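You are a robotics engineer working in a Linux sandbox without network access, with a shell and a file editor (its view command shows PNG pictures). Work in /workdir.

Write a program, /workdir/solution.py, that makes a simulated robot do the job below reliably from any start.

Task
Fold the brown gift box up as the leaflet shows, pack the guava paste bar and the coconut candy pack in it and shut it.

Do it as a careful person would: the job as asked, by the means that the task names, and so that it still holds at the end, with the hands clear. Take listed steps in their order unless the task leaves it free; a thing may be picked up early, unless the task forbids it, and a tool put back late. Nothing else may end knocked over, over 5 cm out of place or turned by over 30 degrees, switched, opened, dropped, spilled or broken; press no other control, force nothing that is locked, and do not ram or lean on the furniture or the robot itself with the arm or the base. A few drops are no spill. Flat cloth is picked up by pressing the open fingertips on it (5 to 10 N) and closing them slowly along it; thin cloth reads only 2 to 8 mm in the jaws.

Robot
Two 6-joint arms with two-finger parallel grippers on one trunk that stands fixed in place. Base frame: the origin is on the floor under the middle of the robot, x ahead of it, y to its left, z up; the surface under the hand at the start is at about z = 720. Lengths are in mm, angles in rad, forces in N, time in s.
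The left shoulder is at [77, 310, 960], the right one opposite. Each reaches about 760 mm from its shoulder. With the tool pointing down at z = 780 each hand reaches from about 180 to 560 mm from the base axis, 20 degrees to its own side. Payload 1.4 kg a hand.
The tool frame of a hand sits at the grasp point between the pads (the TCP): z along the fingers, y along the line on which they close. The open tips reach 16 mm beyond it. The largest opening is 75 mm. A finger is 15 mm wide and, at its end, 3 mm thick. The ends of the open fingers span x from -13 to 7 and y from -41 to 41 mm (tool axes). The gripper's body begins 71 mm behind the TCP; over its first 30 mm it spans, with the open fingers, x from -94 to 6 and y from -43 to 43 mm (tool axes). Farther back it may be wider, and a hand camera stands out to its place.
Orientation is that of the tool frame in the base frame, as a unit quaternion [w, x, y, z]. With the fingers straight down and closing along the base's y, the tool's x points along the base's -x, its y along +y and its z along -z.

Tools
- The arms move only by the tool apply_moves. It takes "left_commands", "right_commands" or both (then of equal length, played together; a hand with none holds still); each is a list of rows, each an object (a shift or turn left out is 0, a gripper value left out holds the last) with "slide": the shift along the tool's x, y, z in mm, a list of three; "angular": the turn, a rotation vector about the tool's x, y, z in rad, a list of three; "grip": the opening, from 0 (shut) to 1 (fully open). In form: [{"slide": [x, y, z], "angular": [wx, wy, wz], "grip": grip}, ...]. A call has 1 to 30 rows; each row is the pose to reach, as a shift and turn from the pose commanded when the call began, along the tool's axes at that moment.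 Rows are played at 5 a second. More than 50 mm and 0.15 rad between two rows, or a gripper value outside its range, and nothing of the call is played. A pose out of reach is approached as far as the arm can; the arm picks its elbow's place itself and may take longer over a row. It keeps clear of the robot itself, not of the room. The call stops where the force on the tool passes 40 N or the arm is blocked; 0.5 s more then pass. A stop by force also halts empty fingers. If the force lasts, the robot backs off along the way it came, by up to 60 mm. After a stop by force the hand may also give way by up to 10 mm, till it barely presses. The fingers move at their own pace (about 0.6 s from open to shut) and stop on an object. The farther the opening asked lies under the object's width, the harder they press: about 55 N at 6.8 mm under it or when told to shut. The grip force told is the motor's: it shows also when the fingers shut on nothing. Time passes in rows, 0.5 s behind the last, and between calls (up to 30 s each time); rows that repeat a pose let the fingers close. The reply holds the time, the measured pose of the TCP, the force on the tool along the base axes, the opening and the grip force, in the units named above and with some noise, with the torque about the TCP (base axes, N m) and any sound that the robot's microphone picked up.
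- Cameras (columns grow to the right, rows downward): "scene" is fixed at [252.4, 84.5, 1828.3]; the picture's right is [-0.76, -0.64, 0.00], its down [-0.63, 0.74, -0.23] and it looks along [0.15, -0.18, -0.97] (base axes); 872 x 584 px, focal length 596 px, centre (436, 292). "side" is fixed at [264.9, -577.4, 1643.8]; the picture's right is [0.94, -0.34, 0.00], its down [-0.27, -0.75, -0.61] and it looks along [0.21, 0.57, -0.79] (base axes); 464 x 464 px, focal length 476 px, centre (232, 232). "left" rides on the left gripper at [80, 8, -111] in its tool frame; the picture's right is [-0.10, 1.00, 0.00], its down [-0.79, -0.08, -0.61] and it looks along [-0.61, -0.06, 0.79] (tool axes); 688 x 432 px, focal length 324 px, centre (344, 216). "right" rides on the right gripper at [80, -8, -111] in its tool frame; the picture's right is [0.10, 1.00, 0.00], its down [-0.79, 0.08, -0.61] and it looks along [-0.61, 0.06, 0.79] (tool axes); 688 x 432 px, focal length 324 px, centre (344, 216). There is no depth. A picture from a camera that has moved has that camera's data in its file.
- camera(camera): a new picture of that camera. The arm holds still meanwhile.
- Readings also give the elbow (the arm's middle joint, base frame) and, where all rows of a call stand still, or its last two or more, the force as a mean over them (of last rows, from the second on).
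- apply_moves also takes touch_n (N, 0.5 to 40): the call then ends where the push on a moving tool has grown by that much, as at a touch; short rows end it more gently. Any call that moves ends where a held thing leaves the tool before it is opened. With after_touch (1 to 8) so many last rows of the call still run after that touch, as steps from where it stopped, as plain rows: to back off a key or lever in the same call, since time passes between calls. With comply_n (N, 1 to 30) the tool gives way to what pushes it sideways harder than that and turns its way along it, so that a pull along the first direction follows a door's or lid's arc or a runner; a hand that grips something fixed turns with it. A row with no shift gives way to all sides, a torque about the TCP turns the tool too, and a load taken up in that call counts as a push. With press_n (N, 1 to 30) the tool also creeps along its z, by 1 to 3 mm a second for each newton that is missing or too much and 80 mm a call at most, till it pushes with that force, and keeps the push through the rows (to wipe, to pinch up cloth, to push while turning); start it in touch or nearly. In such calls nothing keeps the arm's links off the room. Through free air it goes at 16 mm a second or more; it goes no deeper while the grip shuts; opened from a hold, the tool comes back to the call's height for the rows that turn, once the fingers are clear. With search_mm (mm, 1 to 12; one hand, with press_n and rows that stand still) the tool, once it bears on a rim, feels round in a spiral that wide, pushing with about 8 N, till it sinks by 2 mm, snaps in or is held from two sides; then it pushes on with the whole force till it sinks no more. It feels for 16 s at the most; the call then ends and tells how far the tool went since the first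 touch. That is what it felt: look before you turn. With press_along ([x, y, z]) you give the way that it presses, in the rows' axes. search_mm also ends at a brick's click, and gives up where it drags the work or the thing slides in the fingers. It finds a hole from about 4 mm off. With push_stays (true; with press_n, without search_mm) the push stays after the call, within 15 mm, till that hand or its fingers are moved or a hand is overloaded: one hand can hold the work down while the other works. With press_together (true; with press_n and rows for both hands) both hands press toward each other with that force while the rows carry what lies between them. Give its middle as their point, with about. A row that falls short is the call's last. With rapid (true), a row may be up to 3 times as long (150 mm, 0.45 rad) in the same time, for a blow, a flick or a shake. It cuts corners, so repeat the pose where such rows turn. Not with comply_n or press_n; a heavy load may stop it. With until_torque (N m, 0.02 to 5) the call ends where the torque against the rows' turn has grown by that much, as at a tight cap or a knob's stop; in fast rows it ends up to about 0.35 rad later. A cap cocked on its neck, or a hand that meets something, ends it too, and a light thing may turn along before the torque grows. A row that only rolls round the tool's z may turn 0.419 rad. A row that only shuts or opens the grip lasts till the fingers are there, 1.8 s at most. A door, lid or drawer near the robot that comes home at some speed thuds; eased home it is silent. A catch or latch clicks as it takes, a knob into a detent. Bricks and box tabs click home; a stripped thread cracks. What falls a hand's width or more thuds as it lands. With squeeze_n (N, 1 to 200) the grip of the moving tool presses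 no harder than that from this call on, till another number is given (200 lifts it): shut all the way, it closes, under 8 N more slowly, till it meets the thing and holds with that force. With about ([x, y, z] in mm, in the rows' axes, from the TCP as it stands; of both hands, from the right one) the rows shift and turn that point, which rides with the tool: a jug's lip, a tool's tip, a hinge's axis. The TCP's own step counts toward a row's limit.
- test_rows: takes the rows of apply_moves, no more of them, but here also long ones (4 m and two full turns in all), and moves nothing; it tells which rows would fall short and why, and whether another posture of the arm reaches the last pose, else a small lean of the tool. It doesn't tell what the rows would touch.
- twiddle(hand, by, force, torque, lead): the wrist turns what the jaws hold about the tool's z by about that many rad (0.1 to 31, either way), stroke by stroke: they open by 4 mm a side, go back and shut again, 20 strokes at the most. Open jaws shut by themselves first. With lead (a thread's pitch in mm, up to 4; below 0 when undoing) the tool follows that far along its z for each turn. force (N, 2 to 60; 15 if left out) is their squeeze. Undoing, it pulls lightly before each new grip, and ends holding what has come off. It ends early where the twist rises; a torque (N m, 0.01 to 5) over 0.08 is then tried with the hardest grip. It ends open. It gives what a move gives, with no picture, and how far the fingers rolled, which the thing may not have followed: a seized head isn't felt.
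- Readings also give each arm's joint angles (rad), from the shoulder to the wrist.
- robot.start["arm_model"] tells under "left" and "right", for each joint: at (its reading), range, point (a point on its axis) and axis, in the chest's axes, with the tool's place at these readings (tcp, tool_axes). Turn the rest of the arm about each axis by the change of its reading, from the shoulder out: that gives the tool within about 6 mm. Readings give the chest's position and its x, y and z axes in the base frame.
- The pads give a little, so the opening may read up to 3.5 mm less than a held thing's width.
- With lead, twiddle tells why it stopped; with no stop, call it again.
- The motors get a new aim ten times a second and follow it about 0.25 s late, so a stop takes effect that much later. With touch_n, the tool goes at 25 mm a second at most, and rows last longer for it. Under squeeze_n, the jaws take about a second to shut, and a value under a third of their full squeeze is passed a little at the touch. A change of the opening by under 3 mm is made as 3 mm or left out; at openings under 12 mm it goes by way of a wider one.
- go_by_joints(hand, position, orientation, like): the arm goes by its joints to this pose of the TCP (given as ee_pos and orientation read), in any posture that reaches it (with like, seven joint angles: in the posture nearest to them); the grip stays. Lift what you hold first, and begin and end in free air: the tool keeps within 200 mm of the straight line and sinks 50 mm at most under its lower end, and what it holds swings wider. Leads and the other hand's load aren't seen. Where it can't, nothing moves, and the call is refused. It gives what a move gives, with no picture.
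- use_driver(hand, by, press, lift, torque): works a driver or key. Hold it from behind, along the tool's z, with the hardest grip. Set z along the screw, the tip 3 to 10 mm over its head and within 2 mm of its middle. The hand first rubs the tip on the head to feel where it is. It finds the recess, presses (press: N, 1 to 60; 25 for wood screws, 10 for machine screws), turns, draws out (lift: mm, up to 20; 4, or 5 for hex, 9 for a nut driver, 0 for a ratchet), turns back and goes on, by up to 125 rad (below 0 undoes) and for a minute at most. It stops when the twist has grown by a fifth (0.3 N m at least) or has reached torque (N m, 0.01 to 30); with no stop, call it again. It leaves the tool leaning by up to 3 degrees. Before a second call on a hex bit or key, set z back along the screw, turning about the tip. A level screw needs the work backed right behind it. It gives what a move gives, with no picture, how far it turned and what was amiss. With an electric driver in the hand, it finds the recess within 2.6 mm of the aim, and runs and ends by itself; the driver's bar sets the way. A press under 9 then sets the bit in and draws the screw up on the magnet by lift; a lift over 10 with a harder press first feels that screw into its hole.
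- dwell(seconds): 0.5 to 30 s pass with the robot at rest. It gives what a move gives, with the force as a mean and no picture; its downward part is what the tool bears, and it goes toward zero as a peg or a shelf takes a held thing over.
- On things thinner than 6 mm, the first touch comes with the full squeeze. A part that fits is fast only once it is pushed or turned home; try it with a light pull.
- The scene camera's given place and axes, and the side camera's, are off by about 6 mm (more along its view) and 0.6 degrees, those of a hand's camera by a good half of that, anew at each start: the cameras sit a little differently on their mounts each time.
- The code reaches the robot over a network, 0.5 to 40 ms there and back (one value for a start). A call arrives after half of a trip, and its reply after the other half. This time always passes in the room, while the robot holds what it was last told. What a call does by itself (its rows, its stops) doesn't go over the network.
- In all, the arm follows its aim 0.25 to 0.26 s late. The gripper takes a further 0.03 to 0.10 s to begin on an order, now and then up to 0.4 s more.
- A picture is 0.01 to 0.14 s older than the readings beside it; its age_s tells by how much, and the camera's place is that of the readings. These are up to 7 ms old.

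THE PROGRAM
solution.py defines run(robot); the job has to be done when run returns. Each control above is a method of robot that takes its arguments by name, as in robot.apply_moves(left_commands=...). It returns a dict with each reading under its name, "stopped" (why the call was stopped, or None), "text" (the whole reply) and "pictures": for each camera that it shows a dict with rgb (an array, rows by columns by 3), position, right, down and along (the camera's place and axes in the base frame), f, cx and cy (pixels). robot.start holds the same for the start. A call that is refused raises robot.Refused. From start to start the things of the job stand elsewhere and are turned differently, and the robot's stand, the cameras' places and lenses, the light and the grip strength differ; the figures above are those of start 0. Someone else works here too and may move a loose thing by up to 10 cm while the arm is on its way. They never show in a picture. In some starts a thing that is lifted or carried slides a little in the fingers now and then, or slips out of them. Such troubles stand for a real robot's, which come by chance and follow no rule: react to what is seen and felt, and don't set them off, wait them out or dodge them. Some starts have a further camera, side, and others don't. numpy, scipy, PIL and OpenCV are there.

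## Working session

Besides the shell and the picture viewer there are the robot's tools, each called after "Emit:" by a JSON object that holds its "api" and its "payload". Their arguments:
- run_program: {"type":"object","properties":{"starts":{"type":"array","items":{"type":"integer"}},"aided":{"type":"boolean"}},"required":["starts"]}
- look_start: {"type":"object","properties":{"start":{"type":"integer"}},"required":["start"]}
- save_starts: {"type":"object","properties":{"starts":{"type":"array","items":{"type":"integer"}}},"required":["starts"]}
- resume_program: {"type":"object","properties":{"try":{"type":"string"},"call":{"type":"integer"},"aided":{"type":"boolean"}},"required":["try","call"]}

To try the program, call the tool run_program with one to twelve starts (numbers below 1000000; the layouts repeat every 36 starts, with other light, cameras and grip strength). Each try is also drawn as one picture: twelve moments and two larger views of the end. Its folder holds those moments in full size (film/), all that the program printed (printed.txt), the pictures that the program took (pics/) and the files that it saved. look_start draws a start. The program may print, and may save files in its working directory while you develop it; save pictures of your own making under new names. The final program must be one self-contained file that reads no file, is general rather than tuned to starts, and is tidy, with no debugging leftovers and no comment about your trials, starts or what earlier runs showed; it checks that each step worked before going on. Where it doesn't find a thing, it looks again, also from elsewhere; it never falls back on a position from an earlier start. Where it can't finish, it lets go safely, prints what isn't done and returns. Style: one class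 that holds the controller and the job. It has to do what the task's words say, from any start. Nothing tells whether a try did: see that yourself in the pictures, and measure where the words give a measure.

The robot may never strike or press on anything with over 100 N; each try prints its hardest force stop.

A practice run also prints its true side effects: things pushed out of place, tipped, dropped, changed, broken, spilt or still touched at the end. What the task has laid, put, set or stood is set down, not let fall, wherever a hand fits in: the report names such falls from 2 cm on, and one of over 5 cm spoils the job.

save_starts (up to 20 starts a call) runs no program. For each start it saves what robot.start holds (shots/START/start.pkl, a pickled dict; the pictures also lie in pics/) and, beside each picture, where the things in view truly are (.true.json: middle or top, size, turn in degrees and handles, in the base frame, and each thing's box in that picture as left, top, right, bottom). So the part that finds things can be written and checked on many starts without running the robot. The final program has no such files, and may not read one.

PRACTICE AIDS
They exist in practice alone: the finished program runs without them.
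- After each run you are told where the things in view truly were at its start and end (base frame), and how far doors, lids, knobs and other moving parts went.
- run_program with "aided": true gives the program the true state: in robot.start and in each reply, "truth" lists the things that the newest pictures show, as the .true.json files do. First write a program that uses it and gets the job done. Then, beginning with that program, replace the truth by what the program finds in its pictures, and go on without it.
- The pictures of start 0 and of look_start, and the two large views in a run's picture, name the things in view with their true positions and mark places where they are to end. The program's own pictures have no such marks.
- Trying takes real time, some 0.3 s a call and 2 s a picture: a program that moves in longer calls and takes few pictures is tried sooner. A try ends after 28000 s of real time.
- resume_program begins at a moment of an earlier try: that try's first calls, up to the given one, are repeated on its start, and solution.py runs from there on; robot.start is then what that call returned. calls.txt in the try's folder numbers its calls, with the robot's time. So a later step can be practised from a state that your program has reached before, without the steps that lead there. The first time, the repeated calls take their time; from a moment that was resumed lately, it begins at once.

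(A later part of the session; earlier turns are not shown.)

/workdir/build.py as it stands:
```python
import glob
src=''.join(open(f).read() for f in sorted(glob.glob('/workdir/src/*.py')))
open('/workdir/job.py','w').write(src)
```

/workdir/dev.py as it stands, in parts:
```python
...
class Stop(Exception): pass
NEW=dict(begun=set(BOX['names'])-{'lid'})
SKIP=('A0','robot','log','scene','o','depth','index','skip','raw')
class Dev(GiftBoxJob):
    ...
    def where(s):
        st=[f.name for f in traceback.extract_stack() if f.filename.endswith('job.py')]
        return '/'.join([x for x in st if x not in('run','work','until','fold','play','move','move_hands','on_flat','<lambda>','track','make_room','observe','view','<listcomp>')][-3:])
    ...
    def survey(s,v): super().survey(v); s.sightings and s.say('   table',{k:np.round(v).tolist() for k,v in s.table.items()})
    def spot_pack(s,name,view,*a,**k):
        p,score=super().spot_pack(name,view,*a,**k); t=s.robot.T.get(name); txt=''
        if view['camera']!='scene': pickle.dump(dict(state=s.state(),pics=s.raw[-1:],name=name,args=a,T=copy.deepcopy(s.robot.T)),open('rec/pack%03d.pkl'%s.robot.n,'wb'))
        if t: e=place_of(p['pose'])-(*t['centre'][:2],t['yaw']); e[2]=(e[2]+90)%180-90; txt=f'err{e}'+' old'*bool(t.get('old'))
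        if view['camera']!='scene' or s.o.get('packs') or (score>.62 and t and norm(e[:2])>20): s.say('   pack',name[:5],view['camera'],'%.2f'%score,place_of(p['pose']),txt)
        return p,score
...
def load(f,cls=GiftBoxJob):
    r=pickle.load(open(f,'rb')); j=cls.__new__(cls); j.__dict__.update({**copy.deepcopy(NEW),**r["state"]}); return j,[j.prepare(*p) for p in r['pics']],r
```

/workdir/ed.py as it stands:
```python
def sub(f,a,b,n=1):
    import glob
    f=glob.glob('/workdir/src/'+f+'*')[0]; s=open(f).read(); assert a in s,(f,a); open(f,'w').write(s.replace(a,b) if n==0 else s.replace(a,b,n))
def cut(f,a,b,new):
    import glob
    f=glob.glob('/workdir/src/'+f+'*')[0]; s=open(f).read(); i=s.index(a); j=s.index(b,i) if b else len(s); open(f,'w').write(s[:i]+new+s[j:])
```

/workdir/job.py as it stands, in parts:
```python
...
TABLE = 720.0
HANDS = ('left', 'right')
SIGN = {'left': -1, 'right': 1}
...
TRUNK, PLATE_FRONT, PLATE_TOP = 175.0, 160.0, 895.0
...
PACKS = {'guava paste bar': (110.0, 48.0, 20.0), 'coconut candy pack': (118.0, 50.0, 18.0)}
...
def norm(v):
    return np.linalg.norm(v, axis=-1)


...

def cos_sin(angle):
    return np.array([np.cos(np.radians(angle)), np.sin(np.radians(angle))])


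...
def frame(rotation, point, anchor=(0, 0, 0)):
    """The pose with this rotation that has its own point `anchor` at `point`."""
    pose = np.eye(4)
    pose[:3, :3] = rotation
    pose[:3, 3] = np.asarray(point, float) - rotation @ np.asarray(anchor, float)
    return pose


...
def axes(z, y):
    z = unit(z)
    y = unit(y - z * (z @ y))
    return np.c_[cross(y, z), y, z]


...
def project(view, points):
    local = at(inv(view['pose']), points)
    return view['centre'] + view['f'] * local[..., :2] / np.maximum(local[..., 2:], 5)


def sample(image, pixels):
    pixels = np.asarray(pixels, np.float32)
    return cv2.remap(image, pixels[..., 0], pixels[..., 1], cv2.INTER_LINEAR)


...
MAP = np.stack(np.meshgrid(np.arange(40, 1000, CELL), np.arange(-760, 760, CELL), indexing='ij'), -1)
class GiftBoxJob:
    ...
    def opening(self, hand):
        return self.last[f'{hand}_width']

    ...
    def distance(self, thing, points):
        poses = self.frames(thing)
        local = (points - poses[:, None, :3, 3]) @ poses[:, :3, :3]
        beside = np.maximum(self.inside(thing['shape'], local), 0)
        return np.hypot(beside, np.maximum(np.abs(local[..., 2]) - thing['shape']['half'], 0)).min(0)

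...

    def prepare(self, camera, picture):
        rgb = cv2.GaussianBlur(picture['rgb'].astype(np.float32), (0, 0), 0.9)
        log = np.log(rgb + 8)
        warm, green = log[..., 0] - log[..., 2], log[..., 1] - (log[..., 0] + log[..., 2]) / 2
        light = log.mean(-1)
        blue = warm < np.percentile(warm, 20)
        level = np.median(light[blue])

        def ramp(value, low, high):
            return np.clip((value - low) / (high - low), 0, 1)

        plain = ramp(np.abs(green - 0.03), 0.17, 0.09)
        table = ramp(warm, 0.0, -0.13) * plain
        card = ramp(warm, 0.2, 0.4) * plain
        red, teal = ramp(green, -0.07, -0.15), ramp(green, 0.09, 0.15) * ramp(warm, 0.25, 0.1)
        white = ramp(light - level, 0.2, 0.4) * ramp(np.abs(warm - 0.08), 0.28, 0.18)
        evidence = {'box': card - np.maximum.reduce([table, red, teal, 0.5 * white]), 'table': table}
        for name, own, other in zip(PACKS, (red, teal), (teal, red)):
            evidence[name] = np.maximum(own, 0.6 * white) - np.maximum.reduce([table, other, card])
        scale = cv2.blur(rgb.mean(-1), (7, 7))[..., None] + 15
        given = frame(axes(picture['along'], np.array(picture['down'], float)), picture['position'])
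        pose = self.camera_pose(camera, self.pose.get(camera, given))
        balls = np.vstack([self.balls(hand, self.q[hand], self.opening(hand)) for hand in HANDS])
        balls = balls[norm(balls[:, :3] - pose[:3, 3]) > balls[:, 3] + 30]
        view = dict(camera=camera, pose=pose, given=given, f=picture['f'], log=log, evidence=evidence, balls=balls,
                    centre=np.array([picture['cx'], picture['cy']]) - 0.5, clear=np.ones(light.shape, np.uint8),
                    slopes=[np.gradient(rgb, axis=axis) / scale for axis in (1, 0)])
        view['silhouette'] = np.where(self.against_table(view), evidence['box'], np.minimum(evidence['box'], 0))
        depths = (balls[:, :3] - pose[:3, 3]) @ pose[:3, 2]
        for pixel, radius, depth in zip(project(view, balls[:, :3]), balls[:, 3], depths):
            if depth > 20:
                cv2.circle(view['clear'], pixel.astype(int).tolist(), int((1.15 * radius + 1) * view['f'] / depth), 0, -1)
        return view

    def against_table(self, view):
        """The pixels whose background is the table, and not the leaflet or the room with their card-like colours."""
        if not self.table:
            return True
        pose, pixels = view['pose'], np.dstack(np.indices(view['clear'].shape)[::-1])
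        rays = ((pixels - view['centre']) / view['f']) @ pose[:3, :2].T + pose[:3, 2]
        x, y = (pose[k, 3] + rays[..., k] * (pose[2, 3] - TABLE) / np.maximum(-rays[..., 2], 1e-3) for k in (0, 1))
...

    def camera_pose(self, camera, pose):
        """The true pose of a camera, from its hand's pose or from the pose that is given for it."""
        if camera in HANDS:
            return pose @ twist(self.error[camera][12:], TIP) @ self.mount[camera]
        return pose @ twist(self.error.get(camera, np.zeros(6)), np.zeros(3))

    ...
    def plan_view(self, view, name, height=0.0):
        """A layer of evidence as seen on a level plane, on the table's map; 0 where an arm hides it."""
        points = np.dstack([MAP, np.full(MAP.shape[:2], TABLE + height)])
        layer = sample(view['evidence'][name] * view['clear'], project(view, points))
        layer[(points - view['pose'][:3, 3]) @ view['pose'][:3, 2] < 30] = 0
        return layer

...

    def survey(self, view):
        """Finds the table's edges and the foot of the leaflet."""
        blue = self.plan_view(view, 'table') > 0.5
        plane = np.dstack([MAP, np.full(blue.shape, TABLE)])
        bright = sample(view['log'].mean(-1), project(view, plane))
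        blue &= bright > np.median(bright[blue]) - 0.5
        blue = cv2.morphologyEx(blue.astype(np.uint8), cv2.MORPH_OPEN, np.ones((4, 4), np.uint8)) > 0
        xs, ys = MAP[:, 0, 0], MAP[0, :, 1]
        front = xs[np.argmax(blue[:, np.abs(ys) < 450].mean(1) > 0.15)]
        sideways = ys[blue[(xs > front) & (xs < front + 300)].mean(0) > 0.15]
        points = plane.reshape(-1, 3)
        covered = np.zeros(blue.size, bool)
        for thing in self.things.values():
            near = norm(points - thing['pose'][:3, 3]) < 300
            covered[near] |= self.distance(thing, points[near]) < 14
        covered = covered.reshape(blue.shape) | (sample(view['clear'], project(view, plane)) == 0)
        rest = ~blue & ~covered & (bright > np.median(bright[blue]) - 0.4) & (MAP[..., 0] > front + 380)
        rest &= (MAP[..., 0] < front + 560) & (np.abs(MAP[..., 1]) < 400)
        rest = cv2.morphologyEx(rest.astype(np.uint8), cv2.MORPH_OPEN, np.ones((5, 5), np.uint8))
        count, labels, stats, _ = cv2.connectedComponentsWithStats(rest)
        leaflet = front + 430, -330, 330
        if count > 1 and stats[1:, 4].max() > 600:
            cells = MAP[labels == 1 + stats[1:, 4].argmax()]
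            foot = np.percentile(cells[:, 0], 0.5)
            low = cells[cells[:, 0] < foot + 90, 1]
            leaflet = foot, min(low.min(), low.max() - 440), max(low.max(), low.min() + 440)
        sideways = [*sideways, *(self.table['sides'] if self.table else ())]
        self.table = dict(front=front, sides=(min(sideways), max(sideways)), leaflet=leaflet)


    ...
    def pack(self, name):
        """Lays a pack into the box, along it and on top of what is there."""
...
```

View /workdir/v/a.png

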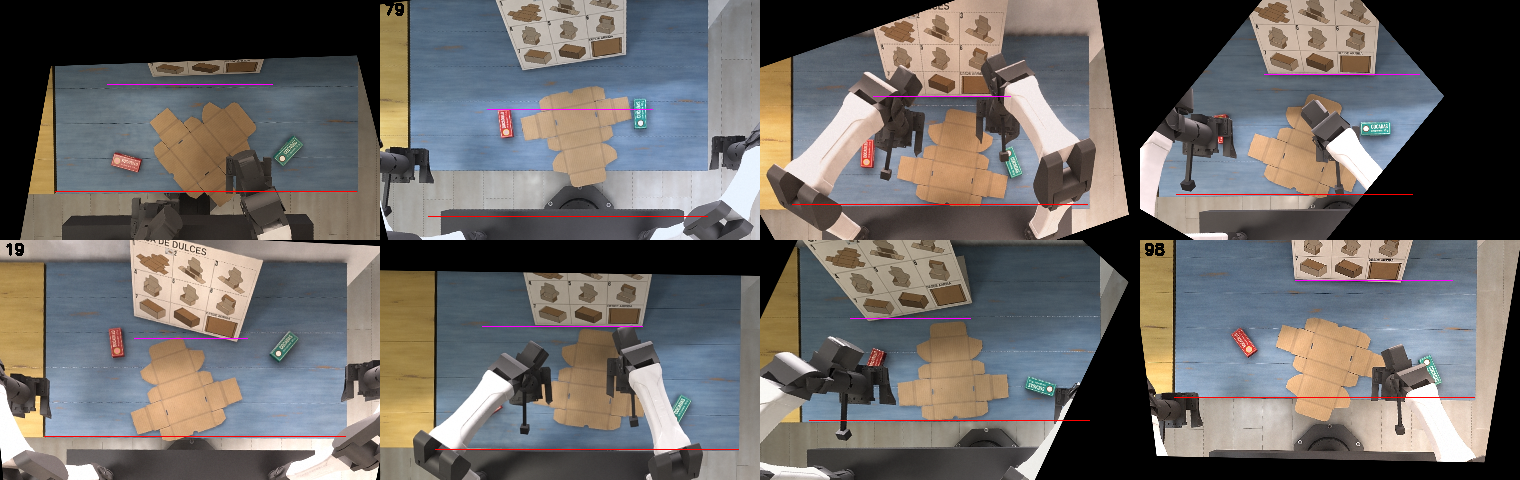

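```bash
cd /workdir && cat src/b_arm.py && cat ed.py
```

```text
    def __init__(self, robot):
        self.robot = robot
        self.arm, self.mount, self.error, self.q, self.aim_q = {}, {}, {}, {}, {}
        self.reading, self.sent, self.pose, self.aim = {}, {}, {}, {}
        for hand in HANDS:
            model = robot.start['arm_model'][hand]
            chest = np.array(robot.start['chest position'], float).round()
            tool = np.array(model['tool_axes'], float)
            self.arm[hand] = dict(
                at=np.array(model['at'])[JOINTS], points=np.array(model['point'])[JOINTS] + chest,
                axes=unit(np.array(model['axis'])[JOINTS]),
                tool=frame(axes(tool[2], tool[1]), chest + model['tcp']))
            s = -SIGN[hand]
            along = unit((-0.607, -0.06 * s, 0.792))
            self.mount[hand] = frame(axes(along, cross(along, (-0.099 * s, 0.995, 0))), (80, 8 * s, -111))
            self.error[hand] = np.zeros(18)
        self.width = {hand: OPEN for hand in HANDS}
        self.calibrated = {hand: np.zeros(18) for hand in HANDS}
        self.error.update(scene=np.zeros(6))
        self.sightings = []
        self.box = dict(shape=BOX, pose=on_table(400, 0, 0), angles=dict.fromkeys(BOX['names'][1:], 0.0))
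        self.things = {'box': self.box}
        self.table = self.scene = self.lead = self.grasp = None
        self.clicks = 0
        self.begun, self.latched, self.packed, self.parked = set(), [], [], {}
        self.take(robot.start, reset=True)

    # ---- The arms' geometry. error: 6 joint offsets, a twist of the base, a twist of the camera.

    def chain(self, hand, q, nominal=False):
        """The tool's pose, and a point and the axis of each joint."""
        arm = self.arm[hand]
        pose = np.eye(4) if nominal else twist(self.error[hand][6:12], arm['points'][0])
        rotation, shift = pose[:3, :3], pose[:3, 3]
        points, directions = np.empty((6, 3)), np.empty((6, 3))
        for i, (point, axis) in enumerate(zip(arm['points'], arm['axes'])):
            points[i], directions[i] = rotation @ point + shift, rotation @ axis
            rotation = rotation @ turn(axis * (q[i] - arm['at'][i]))
            shift = points[i] - rotation @ point
        return frame(rotation, shift) @ arm['tool'], points, directions

    def ik(self, hand, pose, q=None, nominal=False):
        """Joint angles for a pose, and their least distance from a limit (below 0: out of reach)."""
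        q = np.array(self.aim_q[hand] if q is None else q, float)
        for _ in range(30):
            now, points, directions = self.chain(hand, q, nominal)
            miss = np.r_[pose[:3, 3] - now[:3, 3], 200 * turn_of(pose[:3, :3] @ now[:3, :3].T)]
            if np.abs(miss).max() < 0.05:
                read = q - self.error[hand][:6]
                return q, min((read - LOWER).min(), (UPPER - read).min())
            jacobian = np.c_[cross(directions, now[:3, 3] - points), 200 * directions]
            step = np.linalg.solve(jacobian @ jacobian.T + 25 * np.eye(6), jacobian @ miss)
            q += step * min(1, 0.4 / np.abs(step).max())
        return q, -1.0

    def posture(self, hand, pose):
        best = self.ik(hand, pose, POSTURES[0])
        return best if best[1] > 0 else max(best, self.ik(hand, pose, POSTURES[1]), key=lambda r: r[1])

    def droop(self, hand, q):
        """How far the true joint angles lie from those that are read."""
        pose, points, directions = self.chain(hand, q, nominal=True)
        centres = np.array([points[0], *(points[1:5] + points[2:6]) / 2, at(pose, (-44, 0, -95))])
        torques = [directions[i] @ cross(LINK_WEIGHT[i:] @ (centres[i:] - points[i]), (0, 0, -1))
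                   for i in range(6)]
        return self.error[hand][:6] + SAG * torques

    def true_joints(self, hand, reading):
        guess = np.array(self.last[f'{hand}_joint angles'])[JOINTS]
        q = self.ik(hand, reading, guess, nominal=True)[0]
        return q + self.droop(hand, q)

    def as_read(self, hand, q):
        read = q - self.droop(hand, q - self.error[hand][:6])
        return self.chain(hand, read, nominal=True)[0]

    def balls(self, hand, q, width):
        """Balls round the hand (first) and the arm."""
        pose, points, _ = self.chain(hand, q)
        parts = [HAND_BALLS] + [FINGER_BALLS * (1, s, 1, 1) + (0, s * width / 2, 0, 0) for s in (1, -1)]
        parts = [np.c_[at(pose, part[:, :3]), part[:, 3]] for part in parts]
        for k, count, radius in ((4, 3, 34), (3, 7, 38), (2, 7, 44)):
            parts.append(np.c_[np.linspace(points[k], points[k - 1], count), np.full(count, radius)])
        return np.vstack(parts)

    def headroom(self, hand, q, width):
        """The hand's least distance from the trunk and the leaflet."""
        balls = self.balls(hand, q, width)[:-14]
        x, y, z, radius = balls.T
        foot, low, high = self.table['leaflet']
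        slope = (foot - x) * 0.83 + (z - TABLE) * 0.55
        outside = np.maximum.reduce([slope, low - y, y - high, z - TABLE - 290])
        plate = np.maximum(x - PLATE_FRONT, z - PLATE_TOP)
        return (np.minimum.reduce([np.hypot(x, y) - TRUNK, x - 120, plate, outside]) - radius).min()

    def clearance(self, hand, q, width):
        """The arm's least distance from anything."""
        balls = self.balls(hand, q, width)
        other = self.balls(OTHER[hand], self.aim_q[OTHER[hand]], self.width[OTHER[hand]])
        gaps = [ball_gap(balls, other), (balls[:, 2] - balls[:, 3]).min() - TABLE, self.headroom(hand, q, width)]
        for thing in self.things.values():
            if not thing.get('held'):
                gaps.append((self.distance(thing, balls[:, :3]) - balls[:, 3]).min())
        return min(gaps)

    def reachable(self, hand, poses, width=OPEN):
        """The poses' worst margin, in mm; 200 mm count as one radian to a joint's limit."""
        worst = np.inf
        for pose in poses:
            q, margin = self.posture(hand, pose)
            if margin < 0:
                return 200 * margin - 100
            worst = min(worst, 200 * margin, self.headroom(hand, q, width))
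        return worst

    # ---- Motion. A key is (pose, opening) or (pose, opening, least number of rows).

    def take(self, reply, reset=False):
        self.clicks += 'click' in reply['text']
        if 'left_ee_pos' in reply:
            self.last = reply
            for hand in HANDS:
                w, *vector = reply[f'{hand}_orientation']
                rotation = turn(2 * np.arctan2(norm(vector), w) * unit(vector))
                self.reading[hand] = frame(rotation, reply[f'{hand}_ee_pos'])
            if reset:
                self.sent = dict(self.reading)
            self.update_poses()
        return reply

    def update_poses(self):
        for hand in HANDS:
            self.q[hand] = self.true_joints(hand, self.reading[hand])
            self.aim_q[hand] = self.true_joints(hand, self.sent[hand])
            self.pose[hand] = self.chain(hand, self.q[hand])[0]
            self.aim[hand] = self.chain(hand, self.aim_q[hand])[0]

    def opening(self, hand):
        return self.last[f'{hand}_width']

    def wait(self, seconds):
        self.take(self.robot.dwell(seconds=seconds))

    def play(self, paths, **options):
        """Plays, for each hand, a list of (pose, opening), one for each row."""
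        halts = 0
        while all(paths.values()):
            commands, count = {}, min(30, len(next(iter(paths.values()))))
            for hand, path in paths.items():
                q, origin, rows = self.aim_q[hand], inv(self.sent[hand]), []
                for pose, width in path[:count]:
                    q = self.ik(hand, pose, q)[0]
                    self.sent[hand] = self.as_read(hand, q)
                    step = origin @ self.sent[hand]
                    rows.append(dict(slide=step[:3, 3].tolist(), angular=turn_of(step[:3, :3]).tolist(),
                                     grip=float(np.clip(width / OPEN, 0, 1))))
                commands[f'{hand}_commands'] = rows
                self.width[hand] = path[count - 1][1]
            idle = {hand: [(self.aim[hand], self.width[hand])] for hand in HANDS if hand not in paths
                    and norm(self.aim[hand][:3, 3] - self.pose[hand][:3, 3]) > 8}
            try:
                reply = self.robot.apply_moves(**commands, **options)
            except self.robot.Refused as refusal:
                for hand in paths:
                    self.sent[hand] = self.as_read(hand, self.aim_q[hand])
                raise Setback(f'a move was refused: {refusal}')
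            text, options = reply['text'], {}
            short = re.search(r'out of reach.*?row (\d+)', text)
            freed = re.search(r'stopped in row (\d+).*left the tool', text)
            self.take(reply, reset=bool(reply['stopped'] or short))
            halts += bool(short) + 0.2 * bool(freed)
            if halts > 3 or reply['stopped'] and not (freed or short):
                raise Setback(f'a move was stopped: {reply["stopped"] or "out of reach"}')
            if short or freed:
                count = int(short[1]) if short else max(1, int(freed[1]) - 1)
            paths = {hand: path[count:] or (path[-1:] if freed else []) for hand, path in paths.items()}
            if (short or freed) and all(paths.values()):
                paths = self.rejoin({**idle, **paths})

    def rejoin(self, rests):
        """Leads the hands from where a stop left them back onto the rest of their paths."""
        lead = max(rows_between(self.aim[hand], rest[0][0], 40, 0.12) for hand, rest in rests.items())
        length = max(map(len, rests.values()))
        return {hand: [(blend(self.aim[hand], rest[0][0], i / lead), rest[0][1]) for i in range(1, lead)]
                + rest + rest[-1:] * (length - len(rest)) for hand, rest in rests.items()}

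    def move_hands(self, keys, step=20, **options):
        """Moves the hands in straight lines from key to key, by `step` mm a row at most."""
        paths, poses = {hand: [] for hand in keys}, dict(self.aim)
        for stage in zip(*keys.values()):
            rows = max(max([rows_between(poses[hand], key[0], step), *key[2:]])
                       for hand, key in zip(keys, stage))
            for hand, (pose, width, *_) in zip(keys, stage):
                paths[hand] += [(blend(poses[hand], pose, (i + 1) / rows), width) for i in range(rows)]
                poses[hand] = pose
        self.play(paths, **options)

    def move(self, hand, *keys, step=20, **options):
        self.move_hands({hand: keys}, step, **options)

    def track(self, hand, *keys, gain=0.6, step=8):
        """Goes from key to key, each time making up for a share of the joints' give so far."""
        for pose, *rest in keys:
            give = gain * (self.aim_q[hand] - self.q[hand])
            self.move(hand, (self.chain(hand, self.ik(hand, pose)[0] + give)[0], *rest), step=step)

    def pushing(self, hand, pose, force, point=TIP):
        """The pose to ask for, so that the hand stands at `pose` and exerts the force there."""
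        q = self.ik(hand, pose)[0]
        _, points, directions = self.chain(hand, q)
        return self.chain(hand, q + cross(directions, at(pose, point) - points) @ force / STIFFNESS)[0]

    def bearing(self, hand, pose, weight, point=TIP):
        return self.pushing(hand, pose, np.array([0, 0, -weight]), point)

    def joint_path(self, hand, postures):
        path = [self.aim_q[hand]]
        for goal in postures:
            start, rows = path[-1], 1 + int(np.abs(goal - path[-1]).max() / 0.25)
            while True:
                part = np.linspace(start, goal, rows + 1)
                poses = [self.chain(hand, q)[0] for q in part]
                if all(rows_between(a, b, 42, 0.13) == 1 for a, b in zip(poses, poses[1:])):
                    break
                rows += 1 + rows // 8
            path += list(part[1:])
        return path

    def route(self, hand, pose, width):
        """A way by the joints through free air, direct or with a detour upward."""
        goal, margin = self.posture(hand, pose)
        if margin < 0:
            raise Setback('a pose is out of reach')
        size = max(width, self.width[hand])
        enough = min(18, *(self.clearance(hand, q, size) - 2 for q in (self.aim_q[hand], goal)))
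        here, rest = self.aim[hand], self.rest_pose(hand)
        best = -np.inf, None
        for detour in ([], [raised(pose, 60)], [raised(here, 60)], [raised(here, 70), raised(pose, 70)],
                       [rest], [raised(here, 70), rest, raised(pose, 70)],
                       [raised(here, 130), raised(pose, 130)]):
            postures = [self.posture(hand, via) for via in detour]
            if all(margin > 0.03 for _, margin in postures):
                path = self.joint_path(hand, [q for q, _ in postures] + [goal])
                room = min(self.clearance(hand, q, size) for q in path)
                if room > best[0]:
                    best = room, path
                if room >= enough:
                    break
        return [(self.chain(hand, q)[0], width) for q in best[1][1:] + [goal]]

    def travel(self, hand, pose, width):
        self.play({hand: self.route(hand, pose, width)})

    def rest_pose(self, hand, wide=False):
        """Beside the work, with the camera on it; `wide`: out of the scene camera's way."""
        s = -SIGN[hand]
        if wide:
            return frame(lean(0, 15), (285, s * 500, 930), TIP)
        return frame(lean(-s * 90, 20, -s * 90), (380, s * 300, 900), TIP)

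    def withdraw(self, *hands, wide=False):
        """Takes the hands to their rest poses."""
        routes = {hand: self.route(hand, self.rest_pose(hand, wide), OPEN) for hand in hands
                  if rows_between(self.aim[hand], self.rest_pose(hand, wide), 15) > 1}
        if routes:
            length = max(map(len, routes.values()))
            self.play({hand: way + way[-1:] * (length - len(way)) for hand, way in routes.items()})

def sub(f,a,b,n=1):
    import glob
    f=glob.glob('/workdir/src/'+f+'*')[0]; s=open(f).read(); assert a in s,(f,a); open(f,'w').write(s.replace(a,b) if n==0 else s.replace(a,b,n))
def cut(f,a,b,new):
    import glob
    f=glob.glob('/workdir/src/'+f+'*')[0]; s=open(f).read(); i=s.index(a); j=s.index(b,i) if b else len(s); open(f,'w').write(s[:i]+new+s[j:])
```

```bash
cd /workdir && cp -r src old/src_096b && cat > e.py <<'EOF'
from ed import *
cut('c','    def prepare(self, camera, picture):','    def camera_pose(', '''    def prepare(self, camera, picture):
        rgb = cv2.GaussianBlur(picture['rgb'].astype(np.float32), (0, 0), 0.9)
        scale = cv2.blur(rgb.mean(-1), (7, 7))[..., None] + 15
        given = frame(axes(picture['along'], np.array(picture['down'], float)), picture['position'])
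        pose = self.camera_pose(camera, self.pose.get(camera, given))
        balls = np.vstack([self.balls(hand, self.q[hand], self.opening(hand)) for hand in HANDS])
        balls = balls[norm(balls[:, :3] - pose[:3, 3]) > balls[:, 3] + 30]
        view = dict(camera=camera, pose=pose, given=given, f=picture['f'], log=np.log(rgb + 8), balls=balls,
                    centre=np.array([picture['cx'], picture['cy']]) - 0.5, clear=np.ones(rgb.shape[:2], np.uint8),
                    slopes=[np.gradient(rgb, axis=axis) / scale for axis in (1, 0)])
        depths = (balls[:, :3] - pose[:3, 3]) @ pose[:3, 2]
        for pixel, radius, depth in zip(project(view, balls[:, :3]), balls[:, 3], depths):
            if depth > 20:
                size = int((1.15 * radius + 1) * view['f'] / depth)
                cv2.circle(view['clear'], pixel.astype(int).tolist(), size, 0, -1)
        x, y = self.background(view)
        view['evidence'] = self.evidence(view, (view['clear'] > 0) & (np.abs(x - 500) < 130) & (np.abs(y) < 520))
        view['silhouette'] = view['evidence']['box']
        if self.table:
            # The leaflet and the room have card-like colours too, so the card counts only against the table.
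            (low, high), foot = self.table['sides'], self.table['leaflet'][0]
            trusted = (x < foot - 8) & (y > low) & (y < high)
            view['silhouette'] = np.where(trusted, view['silhouette'], np.minimum(view['silhouette'], 0))
        return view

    @staticmethod
    def background(view):
        """Where each pixel's ray meets the table's plane."""
        pose, pixels = view['pose'], np.dstack(np.indices(view['clear'].shape)[::-1])
        rays = ((pixels - view['centre']) / view['f']) @ pose[:3, :2].T + pose[:3, 2]
        return (pose[k, 3] + rays[..., k] * (pose[2, 3] - TABLE) / np.maximum(-rays[..., 2], 1e-3) for k in (0, 1))

    def evidence(self, view, tabletop):
        """How much each pixel looks like the table, the card or a pack.

        The table's own blue, among the pixels of `tabletop`, tells the camera's colour cast.
        """
        log, camera = view['log'], view['camera']
        tints = np.dstack([log[..., 0] - log[..., 2], log[..., 1] - (log[..., 0] + log[..., 2]) / 2])
        if camera not in self.cast and tabletop.sum() > 3000:
            seen = tints[tabletop]
            bluest = seen[seen[:, 0] < np.percentile(seen[:, 0], 15) + 0.2]
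            self.cast[camera] = np.clip(np.median(bluest, 0) - TABLE_TINT, (-0.25, -0.06), (0.2, 0.06))
        warm, green = np.moveaxis(tints - self.cast.get(camera, 0), -1, 0).astype(np.float32)
        light = log.mean(-1)
        level = np.median(light[warm < np.percentile(warm, 20)])
        plain = ramp(np.abs(green - 0.03), 0.17, 0.09)
        table = ramp(warm, 0.0, -0.13) * plain
        card = ramp(warm, 0.2, 0.4) * plain
        red, teal = ramp(green, -0.07, -0.15), ramp(green, 0.09, 0.15) * ramp(warm, 0.25, 0.1)
        white = ramp(light - level, 0.2, 0.4) * ramp(np.abs(warm - 0.08), 0.28, 0.18)
        evidence = {'box': card - np.maximum.reduce([table, red, teal, 0.5 * white]), 'table': table}
        for name, own, other in zip(PACKS, (red, teal), (teal, red)):
            evidence[name] = np.maximum(own, 0.6 * white) - np.maximum.reduce([table, other, card])
        return evidence

''')
sub('a','def cos_sin(angle):','''def ramp(value, low, high):
    return np.clip((value - low) / (high - low), 0, 1)


def cos_sin(angle):''')
sub('a',"HANDS = ('left', 'right')","# The logarithms of the table's red over blue, and of its green over both, in neutral light.\nTABLE_TINT = (-0.24, 0.015)\nHANDS = ('left', 'right')")
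sub('b',"        self.sightings = []\n","        self.sightings, self.cast = [], {}\n")
cut('c','    def survey(self, view):',None,'''    def survey(self, view):
        """Finds the table's edges and the foot of the leaflet."""
        x, y = MAP[..., 0], MAP[..., 1]
        plane = np.dstack([MAP, np.full(x.shape, TABLE)])
        bright = sample(view['log'].mean(-1), project(view, plane))
        blue = (self.plan_view(view, 'table') > 0.6) & (x > PLATE_FRONT - 10)
        bright -= np.median(bright[blue])
        blue = opened(blue & (bright > -0.5), 4)
        front = x[np.argmax(blue[:, np.abs(y[0]) < 450].mean(1) > 0.15), 0]
        sideways = y[0, blue[(x[:, 0] > front) & (x[:, 0] < front + 300)].mean(0) > 0.15]
        points = plane.reshape(-1, 3)
        covered = np.zeros(blue.size, bool)
        for thing in self.things.values():
            near = norm(points - thing['pose'][:3, 3]) < 300
            covered[near] |= self.distance(thing, points[near]) < 14
        covered = covered.reshape(blue.shape) | (sample(view['clear'], project(view, plane)) == 0)
        rest = ~blue & ~covered & (bright > -0.4) & (x > front + 380) & (x < front + 560) & (np.abs(y) < 400)
        count, labels, stats, _ = cv2.connectedComponentsWithStats(opened(rest, 5).astype(np.uint8))
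        leaflet = front + 430, -330, 330
        if count > 1 and stats[1:, 4].max() > 600:
            cells = MAP[labels == 1 + stats[1:, 4].argmax()]
            foot = np.percentile(cells[:, 0], 0.5)
            low = cells[cells[:, 0] < foot + 90, 1]
            leaflet = foot, min(low.min(), low.max() - 440), max(low.max(), low.min() + 440)
        sideways = [*sideways, *(self.table['sides'] if self.table else ())]
        self.table = dict(front=front, sides=(min(sideways), max(sideways)), leaflet=leaflet)

''')
sub('a','def sample(image, pixels):','''def opened(mask, size):
    return cv2.morphologyEx(mask.astype(np.uint8), cv2.MORPH_OPEN, np.ones((size, size), np.uint8)) > 0


def sample(image, pixels):''')
EOF
python e.py && python build.py && sed -i "s/^NEW=dict(begun/NEW=dict(cast={},begun/" dev.py && python t13.py | awk '{print $1,$(NF-6),$(NF-5),$(NF-4),$(NF-3),$(NF-2),$(NF-1),$NF}' | tr -d '[]' | paste - - - 
```

```text
0 sc 0.92 280  724 -396 44	1 sc 0.81 172  644 -320 152	2 sc 0.92 216  668 -324 136
3 sc 0.85 212  660 -304 156	4 sc 0.72 208  656 -164 300	5 sc 0.68 224  663 -200 456
6 sc 0.78 204  624 -172 288	7 sc 0.92 332  740 -252 192	8 sc 0.59 220  700 -360 260
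9 sc 0.85 260  688 -228 388	10 sc 0.90 328  804 -284 372	11 sc 0.68 316  740 -408 56
12 sc 0.80 268  704 -276 172	13 sc 0.94 276  744 -268 188	14 sc 0.90 256  696 -192 284
15 sc 0.67 164  652 -288 348	16 sc 0.68 204  624 -396 64	17 sc 0.94 216  708 -176 476
18 sc 0.90 312  792 -360 304	19 sc 0.93 212  604 -232 220	20 sc 0.81 172  612 -176 284
21 sc 0.92 176  644 -208 240	22 sc 0.66 328  784 -304 352	23 sc 0.70 272  672 -116 364
24 sc 0.86 220  680 -300 164	25 sc 0.91 264  680 -356 116	26 sc 0.70 360  832 -288 372
27 sc 0.78 212  684 -232 344	28 sc 0.79 252  712 -164 304	29 sc 0.77 172  652 -288 168
30 sc 0.84 212  680 -200 256	31 sc 0.91 320  768 -292 156	32 sc 0.91 304  784 -268 184
33 sc 0.83 212  644 -288 168	34 sc 0.88 228  676 -420 192	35 sc 0.91 308  780 -356 272
103 sc 0.89 320  748 -292 156	37 sc 0.87 164  644 -284 376	39 sc 0.82 216  664 -272 188
41 sc 0.90 208  680 -204 256	44 sc 0.91 220  700 -192 464	45 sc 0.63 268  724 -260 308
47 sc 0.89 308  740 -400 156	48 sc 0.81 260  720 -456 164	49 sc 0.93 260  732 -248 400
50 sc 0.56 260  704 -208 360	51 sc 0.83 164  648 -292 168	52 sc 0.76 208  628 -396 56
57 sc 0.71 184  620 -192 252	56 sc 0.84 176  616 -240 304	58 sc 0.84 304  764 -324 132
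59 0.05 sc 0.92 276 682 -88 396	61 sc 0.90 264  676 -332 228	63 sc 0.83 224  700 -240 412
64 sc 0.53 264  732 -160 292	66 sc 0.66 196  659 -188 452	68 sc 0.94 316  808 -216 432
69 sc 0.88 216  640 -280 168	70 sc 0.68 224  672 -284 172	71 sc 0.91 312  772 -188 264
101 sc 0.72 200  628 -256 284	102 sc 0.59 216  680 -196 260	72 sc 0.90 268  704 -400 44
74 sc 0.89 208  656 -340 112	78 sc 0.93 216  636 -104 360	79 sc 0.90 320  728 -224 228
82 sc 0.91 316  800 -288 368	89 sc 0.56 224  716 -196 460	90 sc 0.90 320  804 -368 284
91 sc 0.92 196  608 -236 228	96 sc 0.84 232  662 -330 330	98 sc 0.89 372  836 -304 148
```

```bash
cd /workdir && cat > t15.py <<'EOF'
from dev import *
for d in sorted(glob.glob('runs/096_*')):
    out={c:[] for c in ('scene','left','right')}
    fs=sorted(glob.glob(d+'/rec/sight*.pkl'))+sorted(glob.glob(d+'/rec/obs*.pkl'))[::8]
    for f in fs:
        j,v,r=load(f)
        for c,t in j.cast.items(): out[c].append(t)
    print(d[4:],*[f'{c[0]} first {np.round(100*v[0])} sd {np.round(100*np.std(v,0))} med {np.round(100*np.median(v,0))} |' for c,v in out.items() if v])
EOF
python t15.py
```

```text
/096_start101 s first [-16.   0.] sd [0. 0.] med [-15.   0.] | l first [-2. -0.] sd [1. 0.] med [-1. -0.] | r first [-8.  0.] sd [2. 0.] med [-7.  0.] |
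/096_start102 s first [ 3. -0.] sd [1. 0.] med [ 3. -0.] | l first [ 7. -0.] sd [3. 0.] med [ 7. -1.] | r first [ 5. -1.] sd [9. 2.] med [ 7. -1.] |
/096_start72 s first [-1. -1.] sd [0. 0.] med [-1. -1.] | l first [2. 0.] sd [2. 0.] med [0. 0.] | r first [ 4. -1.] sd [2. 0.] med [ 5. -1.] |
/096_start74 s first [-1. -2.] sd [0. 0.] med [-2. -2.] | l first [ 6. -1.] sd [3. 1.] med [ 7. -1.] | r first [ 7. -1.] sd [4. 1.] med [ 9. -1.] |
/096_start78 s first [ 2. -1.] sd [1. 0.] med [ 3. -1.] | l first [ 5. -1.] sd [5. 1.] med [ 6. -1.] | r first [ 3. -1.] sd [4. 1.] med [ 6. -1.] |
/096_start79 s first [-14.  -2.] sd [0. 0.] med [-14.  -2.] | l first [-11.  -2.] sd [1. 0.] med [-10.  -2.] | r first [-5. -2.] sd [1. 0.] med [-5. -2.] |
/096_start82 s first [-0.  0.] sd [1. 0.] med [ 0. -0.] | l first [-4. -0.] sd [3. 1.] med [-1. -0.] | r first [-7.  0.] sd [4. 1.] med [-2. -0.] |
/096_start89 s first [ 4. -3.] sd [1. 0.] med [ 6. -3.] | l first [ 2. -3.] sd [3. 0.] med [ 4. -2.] | r first [-8. -1.] sd [4. 1.] med [-6. -1.] |
/096_start90 s first [-7.  2.] sd [1. 0.] med [-8.  2.] | l first [4. 0.] sd [3. 0.] med [3. 0.] | r first [1. 0.] sd [4. 1.] med [2. 0.] |
/096_start91 s first [-11.   0.] sd [0. 0.] med [-11.   0.] | l first [ 5. -1.] sd [3. 1.] med [ 6. -1.] | r first [ 7. -2.] sd [4. 1.] med [10. -2.] |
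/096_start96 s first [6. 1.] sd [0. 0.] med [6. 1.] | l first [5. 1.] sd [4. 0.] med [5. 1.] | r first [11.  1.] sd [3. 1.] med [14.  1.] |
/096_start98 s first [ 2. -2.] sd [1. 0.] med [ 1. -2.] | l first [-1. -1.] sd [2. 0.] med [-1. -1.] | r first [-2. -1.] sd [6. 1.] med [ 1. -1.] |
```

```bash
cd /workdir && cat > e.py <<'EOF'
from ed import *
cut('c',"        if camera not in self.cast and tabletop.sum() > 3000:","        warm, green = np.moveaxis",'''        seen = tints[tabletop & (np.abs(tints[..., 1] - TABLE_TINT[1]) < 0.09)]
        if camera not in self.cast and len(seen) > 3000:
            bluest = seen[seen[:, 0] < np.percentile(seen[:, 0], 7) + 0.2]
            self.cast[camera] = np.clip(np.median(bluest, 0) - TABLE_TINT, -0.25, 0.2)
''')
EOF
python e.py && python build.py && cat > t16.py <<'EOF'
from dev import *
for d in sorted(glob.glob('runs/096_*'))+sorted(glob.glob('runs/086_*')):
    cast={}
    for f in sorted(glob.glob(d+'/rec/obs*.pkl'))[:1]+sorted(glob.glob(d+'/rec/sight*.pkl'))[:11]:
        j,v,r=load(f)
        for c,t in j.cast.items(): cast.setdefault(c,t)
    txt=''
    j,v,r=load(sorted(glob.glob(d+'/rec/obs*.pkl'))[1]); j.survey(v[0])
    for name in PACKS:
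        p,sc=j.spot_pack(name,v[0]); t=r['T'].get(name)
        txt+=' S%.2f e%.0f'%(sc,norm(p['pose'][:2,3]-t['centre'][:2]) if t else -1)
    for f in sorted(glob.glob(d+'/rec/pack*.pkl'))[:5]:
        j,v,r=load(f); res=[]
        for cs in ({c:np.zeros(2) for c in cast},cast):
            j.cast=dict(cs); view=j.prepare(*r['pics'][0]); p,sc=j.spot_pack(r['name'],view,*r['args']); t=r['T'].get(r['name'])
            res.append((sc,p['pose'][:2,3]))
        txt+=' %s%s %.2f>%.2f d%.1f'%(r['name'][0],view['camera'][0],res[0][0],res[1][0],norm(res[0][1]-res[1][1]))
    print(d[5:],txt)
EOF
python t16.py
```

```text
096_start101  S0.71 e29 S0.29 e272 cs 0.78>0.78 d0.0 gl 0.78>0.77 d0.0 gl 0.81>0.81 d0.0 gl 0.71>0.71 d0.0 gl 0.79>0.77 d0.0
096_start102  S0.78 e5 S0.81 e1 gl 0.72>0.78 d0.0 gl 0.65>0.70 d0.3 gl 0.58>0.70 d0.0 gl 0.46>0.57 d0.7 cr 0.68>0.68 d0.5
096_start72  S0.78 e3 S0.79 e2 gl 0.81>0.81 d0.0 gl 0.72>0.73 d0.0 gl 0.77>0.78 d0.0 gl 0.67>0.68 d0.0 cr 0.68>0.67 d0.0
096_start74  S0.76 e7 S0.78 e14 gl 0.76>0.77 d0.1 gl 0.63>0.65 d1.5 gl 0.68>0.76 d0.0 gl 0.38>0.39 d0.4 gl 0.44>0.45 d0.1
096_start78  S0.71 e5 S0.86 e4 gl 0.67>0.68 d0.0 gl 0.63>0.64 d0.0 cr 0.73>0.72 d0.0 cr 0.69>0.69 d0.7 gl 0.55>0.65 d0.2
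096_start79  S0.75 e9 S0.83 e13 cs 0.56>0.56 d0.0 cs 0.57>0.57 d0.0 cl 0.26>0.35 d0.8 cl 0.24>0.23 d1.5 cl 0.24>0.24 d1.9
096_start82  S0.82 e6 S0.82 e5 gl 0.60>0.55 d0.0 gl 0.58>0.54 d0.4 cr 0.72>0.74 d0.1 cr 0.67>0.67 d0.1 gl 0.73>0.69 d0.0
096_start89  S0.78 e13 S0.84 e9 gl 0.71>0.65 d0.0 gl 0.63>0.59 d0.0 cr 0.75>0.78 d0.0 cr 0.67>0.70 d0.4 gl 0.69>0.64 d0.0
096_start90  S0.82 e11 S0.80 e16 gl 0.77>0.78 d0.0 gl 0.63>0.64 d0.0 cr 0.76>0.76 d0.2 cr 0.71>0.70 d0.0 gl 0.73>0.75 d0.0
096_start91  S0.79 e17 S0.84 e16 gl 0.73>0.73 d0.0 gl 0.72>0.73 d0.0 cr 0.72>0.71 d0.0 cr 0.65>0.62 d2.7
096_start96  S0.71 e14 S0.86 e19 gl 0.72>0.74 d0.0 gl 0.65>0.66 d0.0 cr 0.73>0.73 d2.2 cr 0.62>0.70 d0.1 gl 0.60>0.67 d0.0
096_start98  S0.81 e13 S0.79 e12 gl 0.79>0.77 d0.0 gl 0.68>0.66 d0.0 cr 0.55>0.59 d0.2 cr 0.45>0.50 d0.2 gl 0.74>0.71 d0.0
086_start39  S0.82 e3 S0.83 e3 gl 0.82>0.79 d0.0 gl 0.75>0.71 d0.1 cr 0.73>0.81 d0.1 cr 0.69>0.74 d0.0 gl 0.81>0.77 d0.0
086_start56  S0.75 e1 S0.81 e9 gl 0.75>0.74 d0.0 gl 0.61>0.61 d0.0 cr 0.55>0.58 d0.1 cr 0.46>0.48 d0.1 gl 0.79>0.78 d0.1
086_start58  S0.80 e17 S0.82 e14 gl 0.78>0.80 d0.0 gl 0.70>0.72 d0.0 cr 0.76>0.74 d0.0 cr 0.68>0.66 d0.2 gl 0.69>0.72 d0.1
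086_start59  S0.71 e16 S0.80 e18 gl 0.76>0.75 d0.0 gl 0.68>0.66 d0.0 cr 0.67>0.70 d0.0 cr 0.60>0.64 d0.9 gl 0.69>0.67 d0.0
086_start61  S0.79 e5 S0.70 e5 gl 0.78>0.78 d0.0 gl 0.66>0.67 d0.0
086_start63  S0.78 e12 S0.83 e14 gl 0.78>0.74 d0.0 gl 0.71>0.66 d0.0 cr 0.59>0.69 d0.3 cr 0.48>0.60 d0.1 gl 0.80>0.71 d0.0
086_start64  S0.82 e7 S0.82 e4 gl 0.81>0.77 d0.0 gl 0.69>0.64 d0.0 cr 0.72>0.72 d0.0 cr 0.68>0.69 d0.0 gl 0.75>0.70 d0.0
086_start66  S0.79 e19 S0.80 e20 gl 0.78>0.79 d0.0 gl 0.68>0.70 d0.0
086_start68  S0.75 e5 S0.84 e2 gl 0.77>0.79 d0.0 gl 0.60>0.64 d0.0 cr 0.74>0.68 d0.1 cr 0.74>0.67 d0.0 gl 0.63>0.72 d0.0
086_start69  S0.79 e2 S0.83 e5 gl 0.65>0.59 d0.0 gl 0.71>0.65 d0.0 gl 0.75>0.67 d0.0 gl 0.68>0.61 d0.0 cr 0.46>0.62 d0.6
086_start70  S0.79 e11 S0.85 e7 gl 0.76>0.75 d0.0 gl 0.66>0.66 d0.0 cr 0.76>0.76 d0.0 cr 0.70>0.70 d0.0 gl 0.66>0.64 d0.0
086_start71  S0.80 e7 S0.80 e8 gl 0.67>0.73 d0.1 gl 0.57>0.59 d0.0 cr 0.61>0.68 d0.1 cr 0.51>0.55 d6.2 gl 0.57>0.62 d0.1
```

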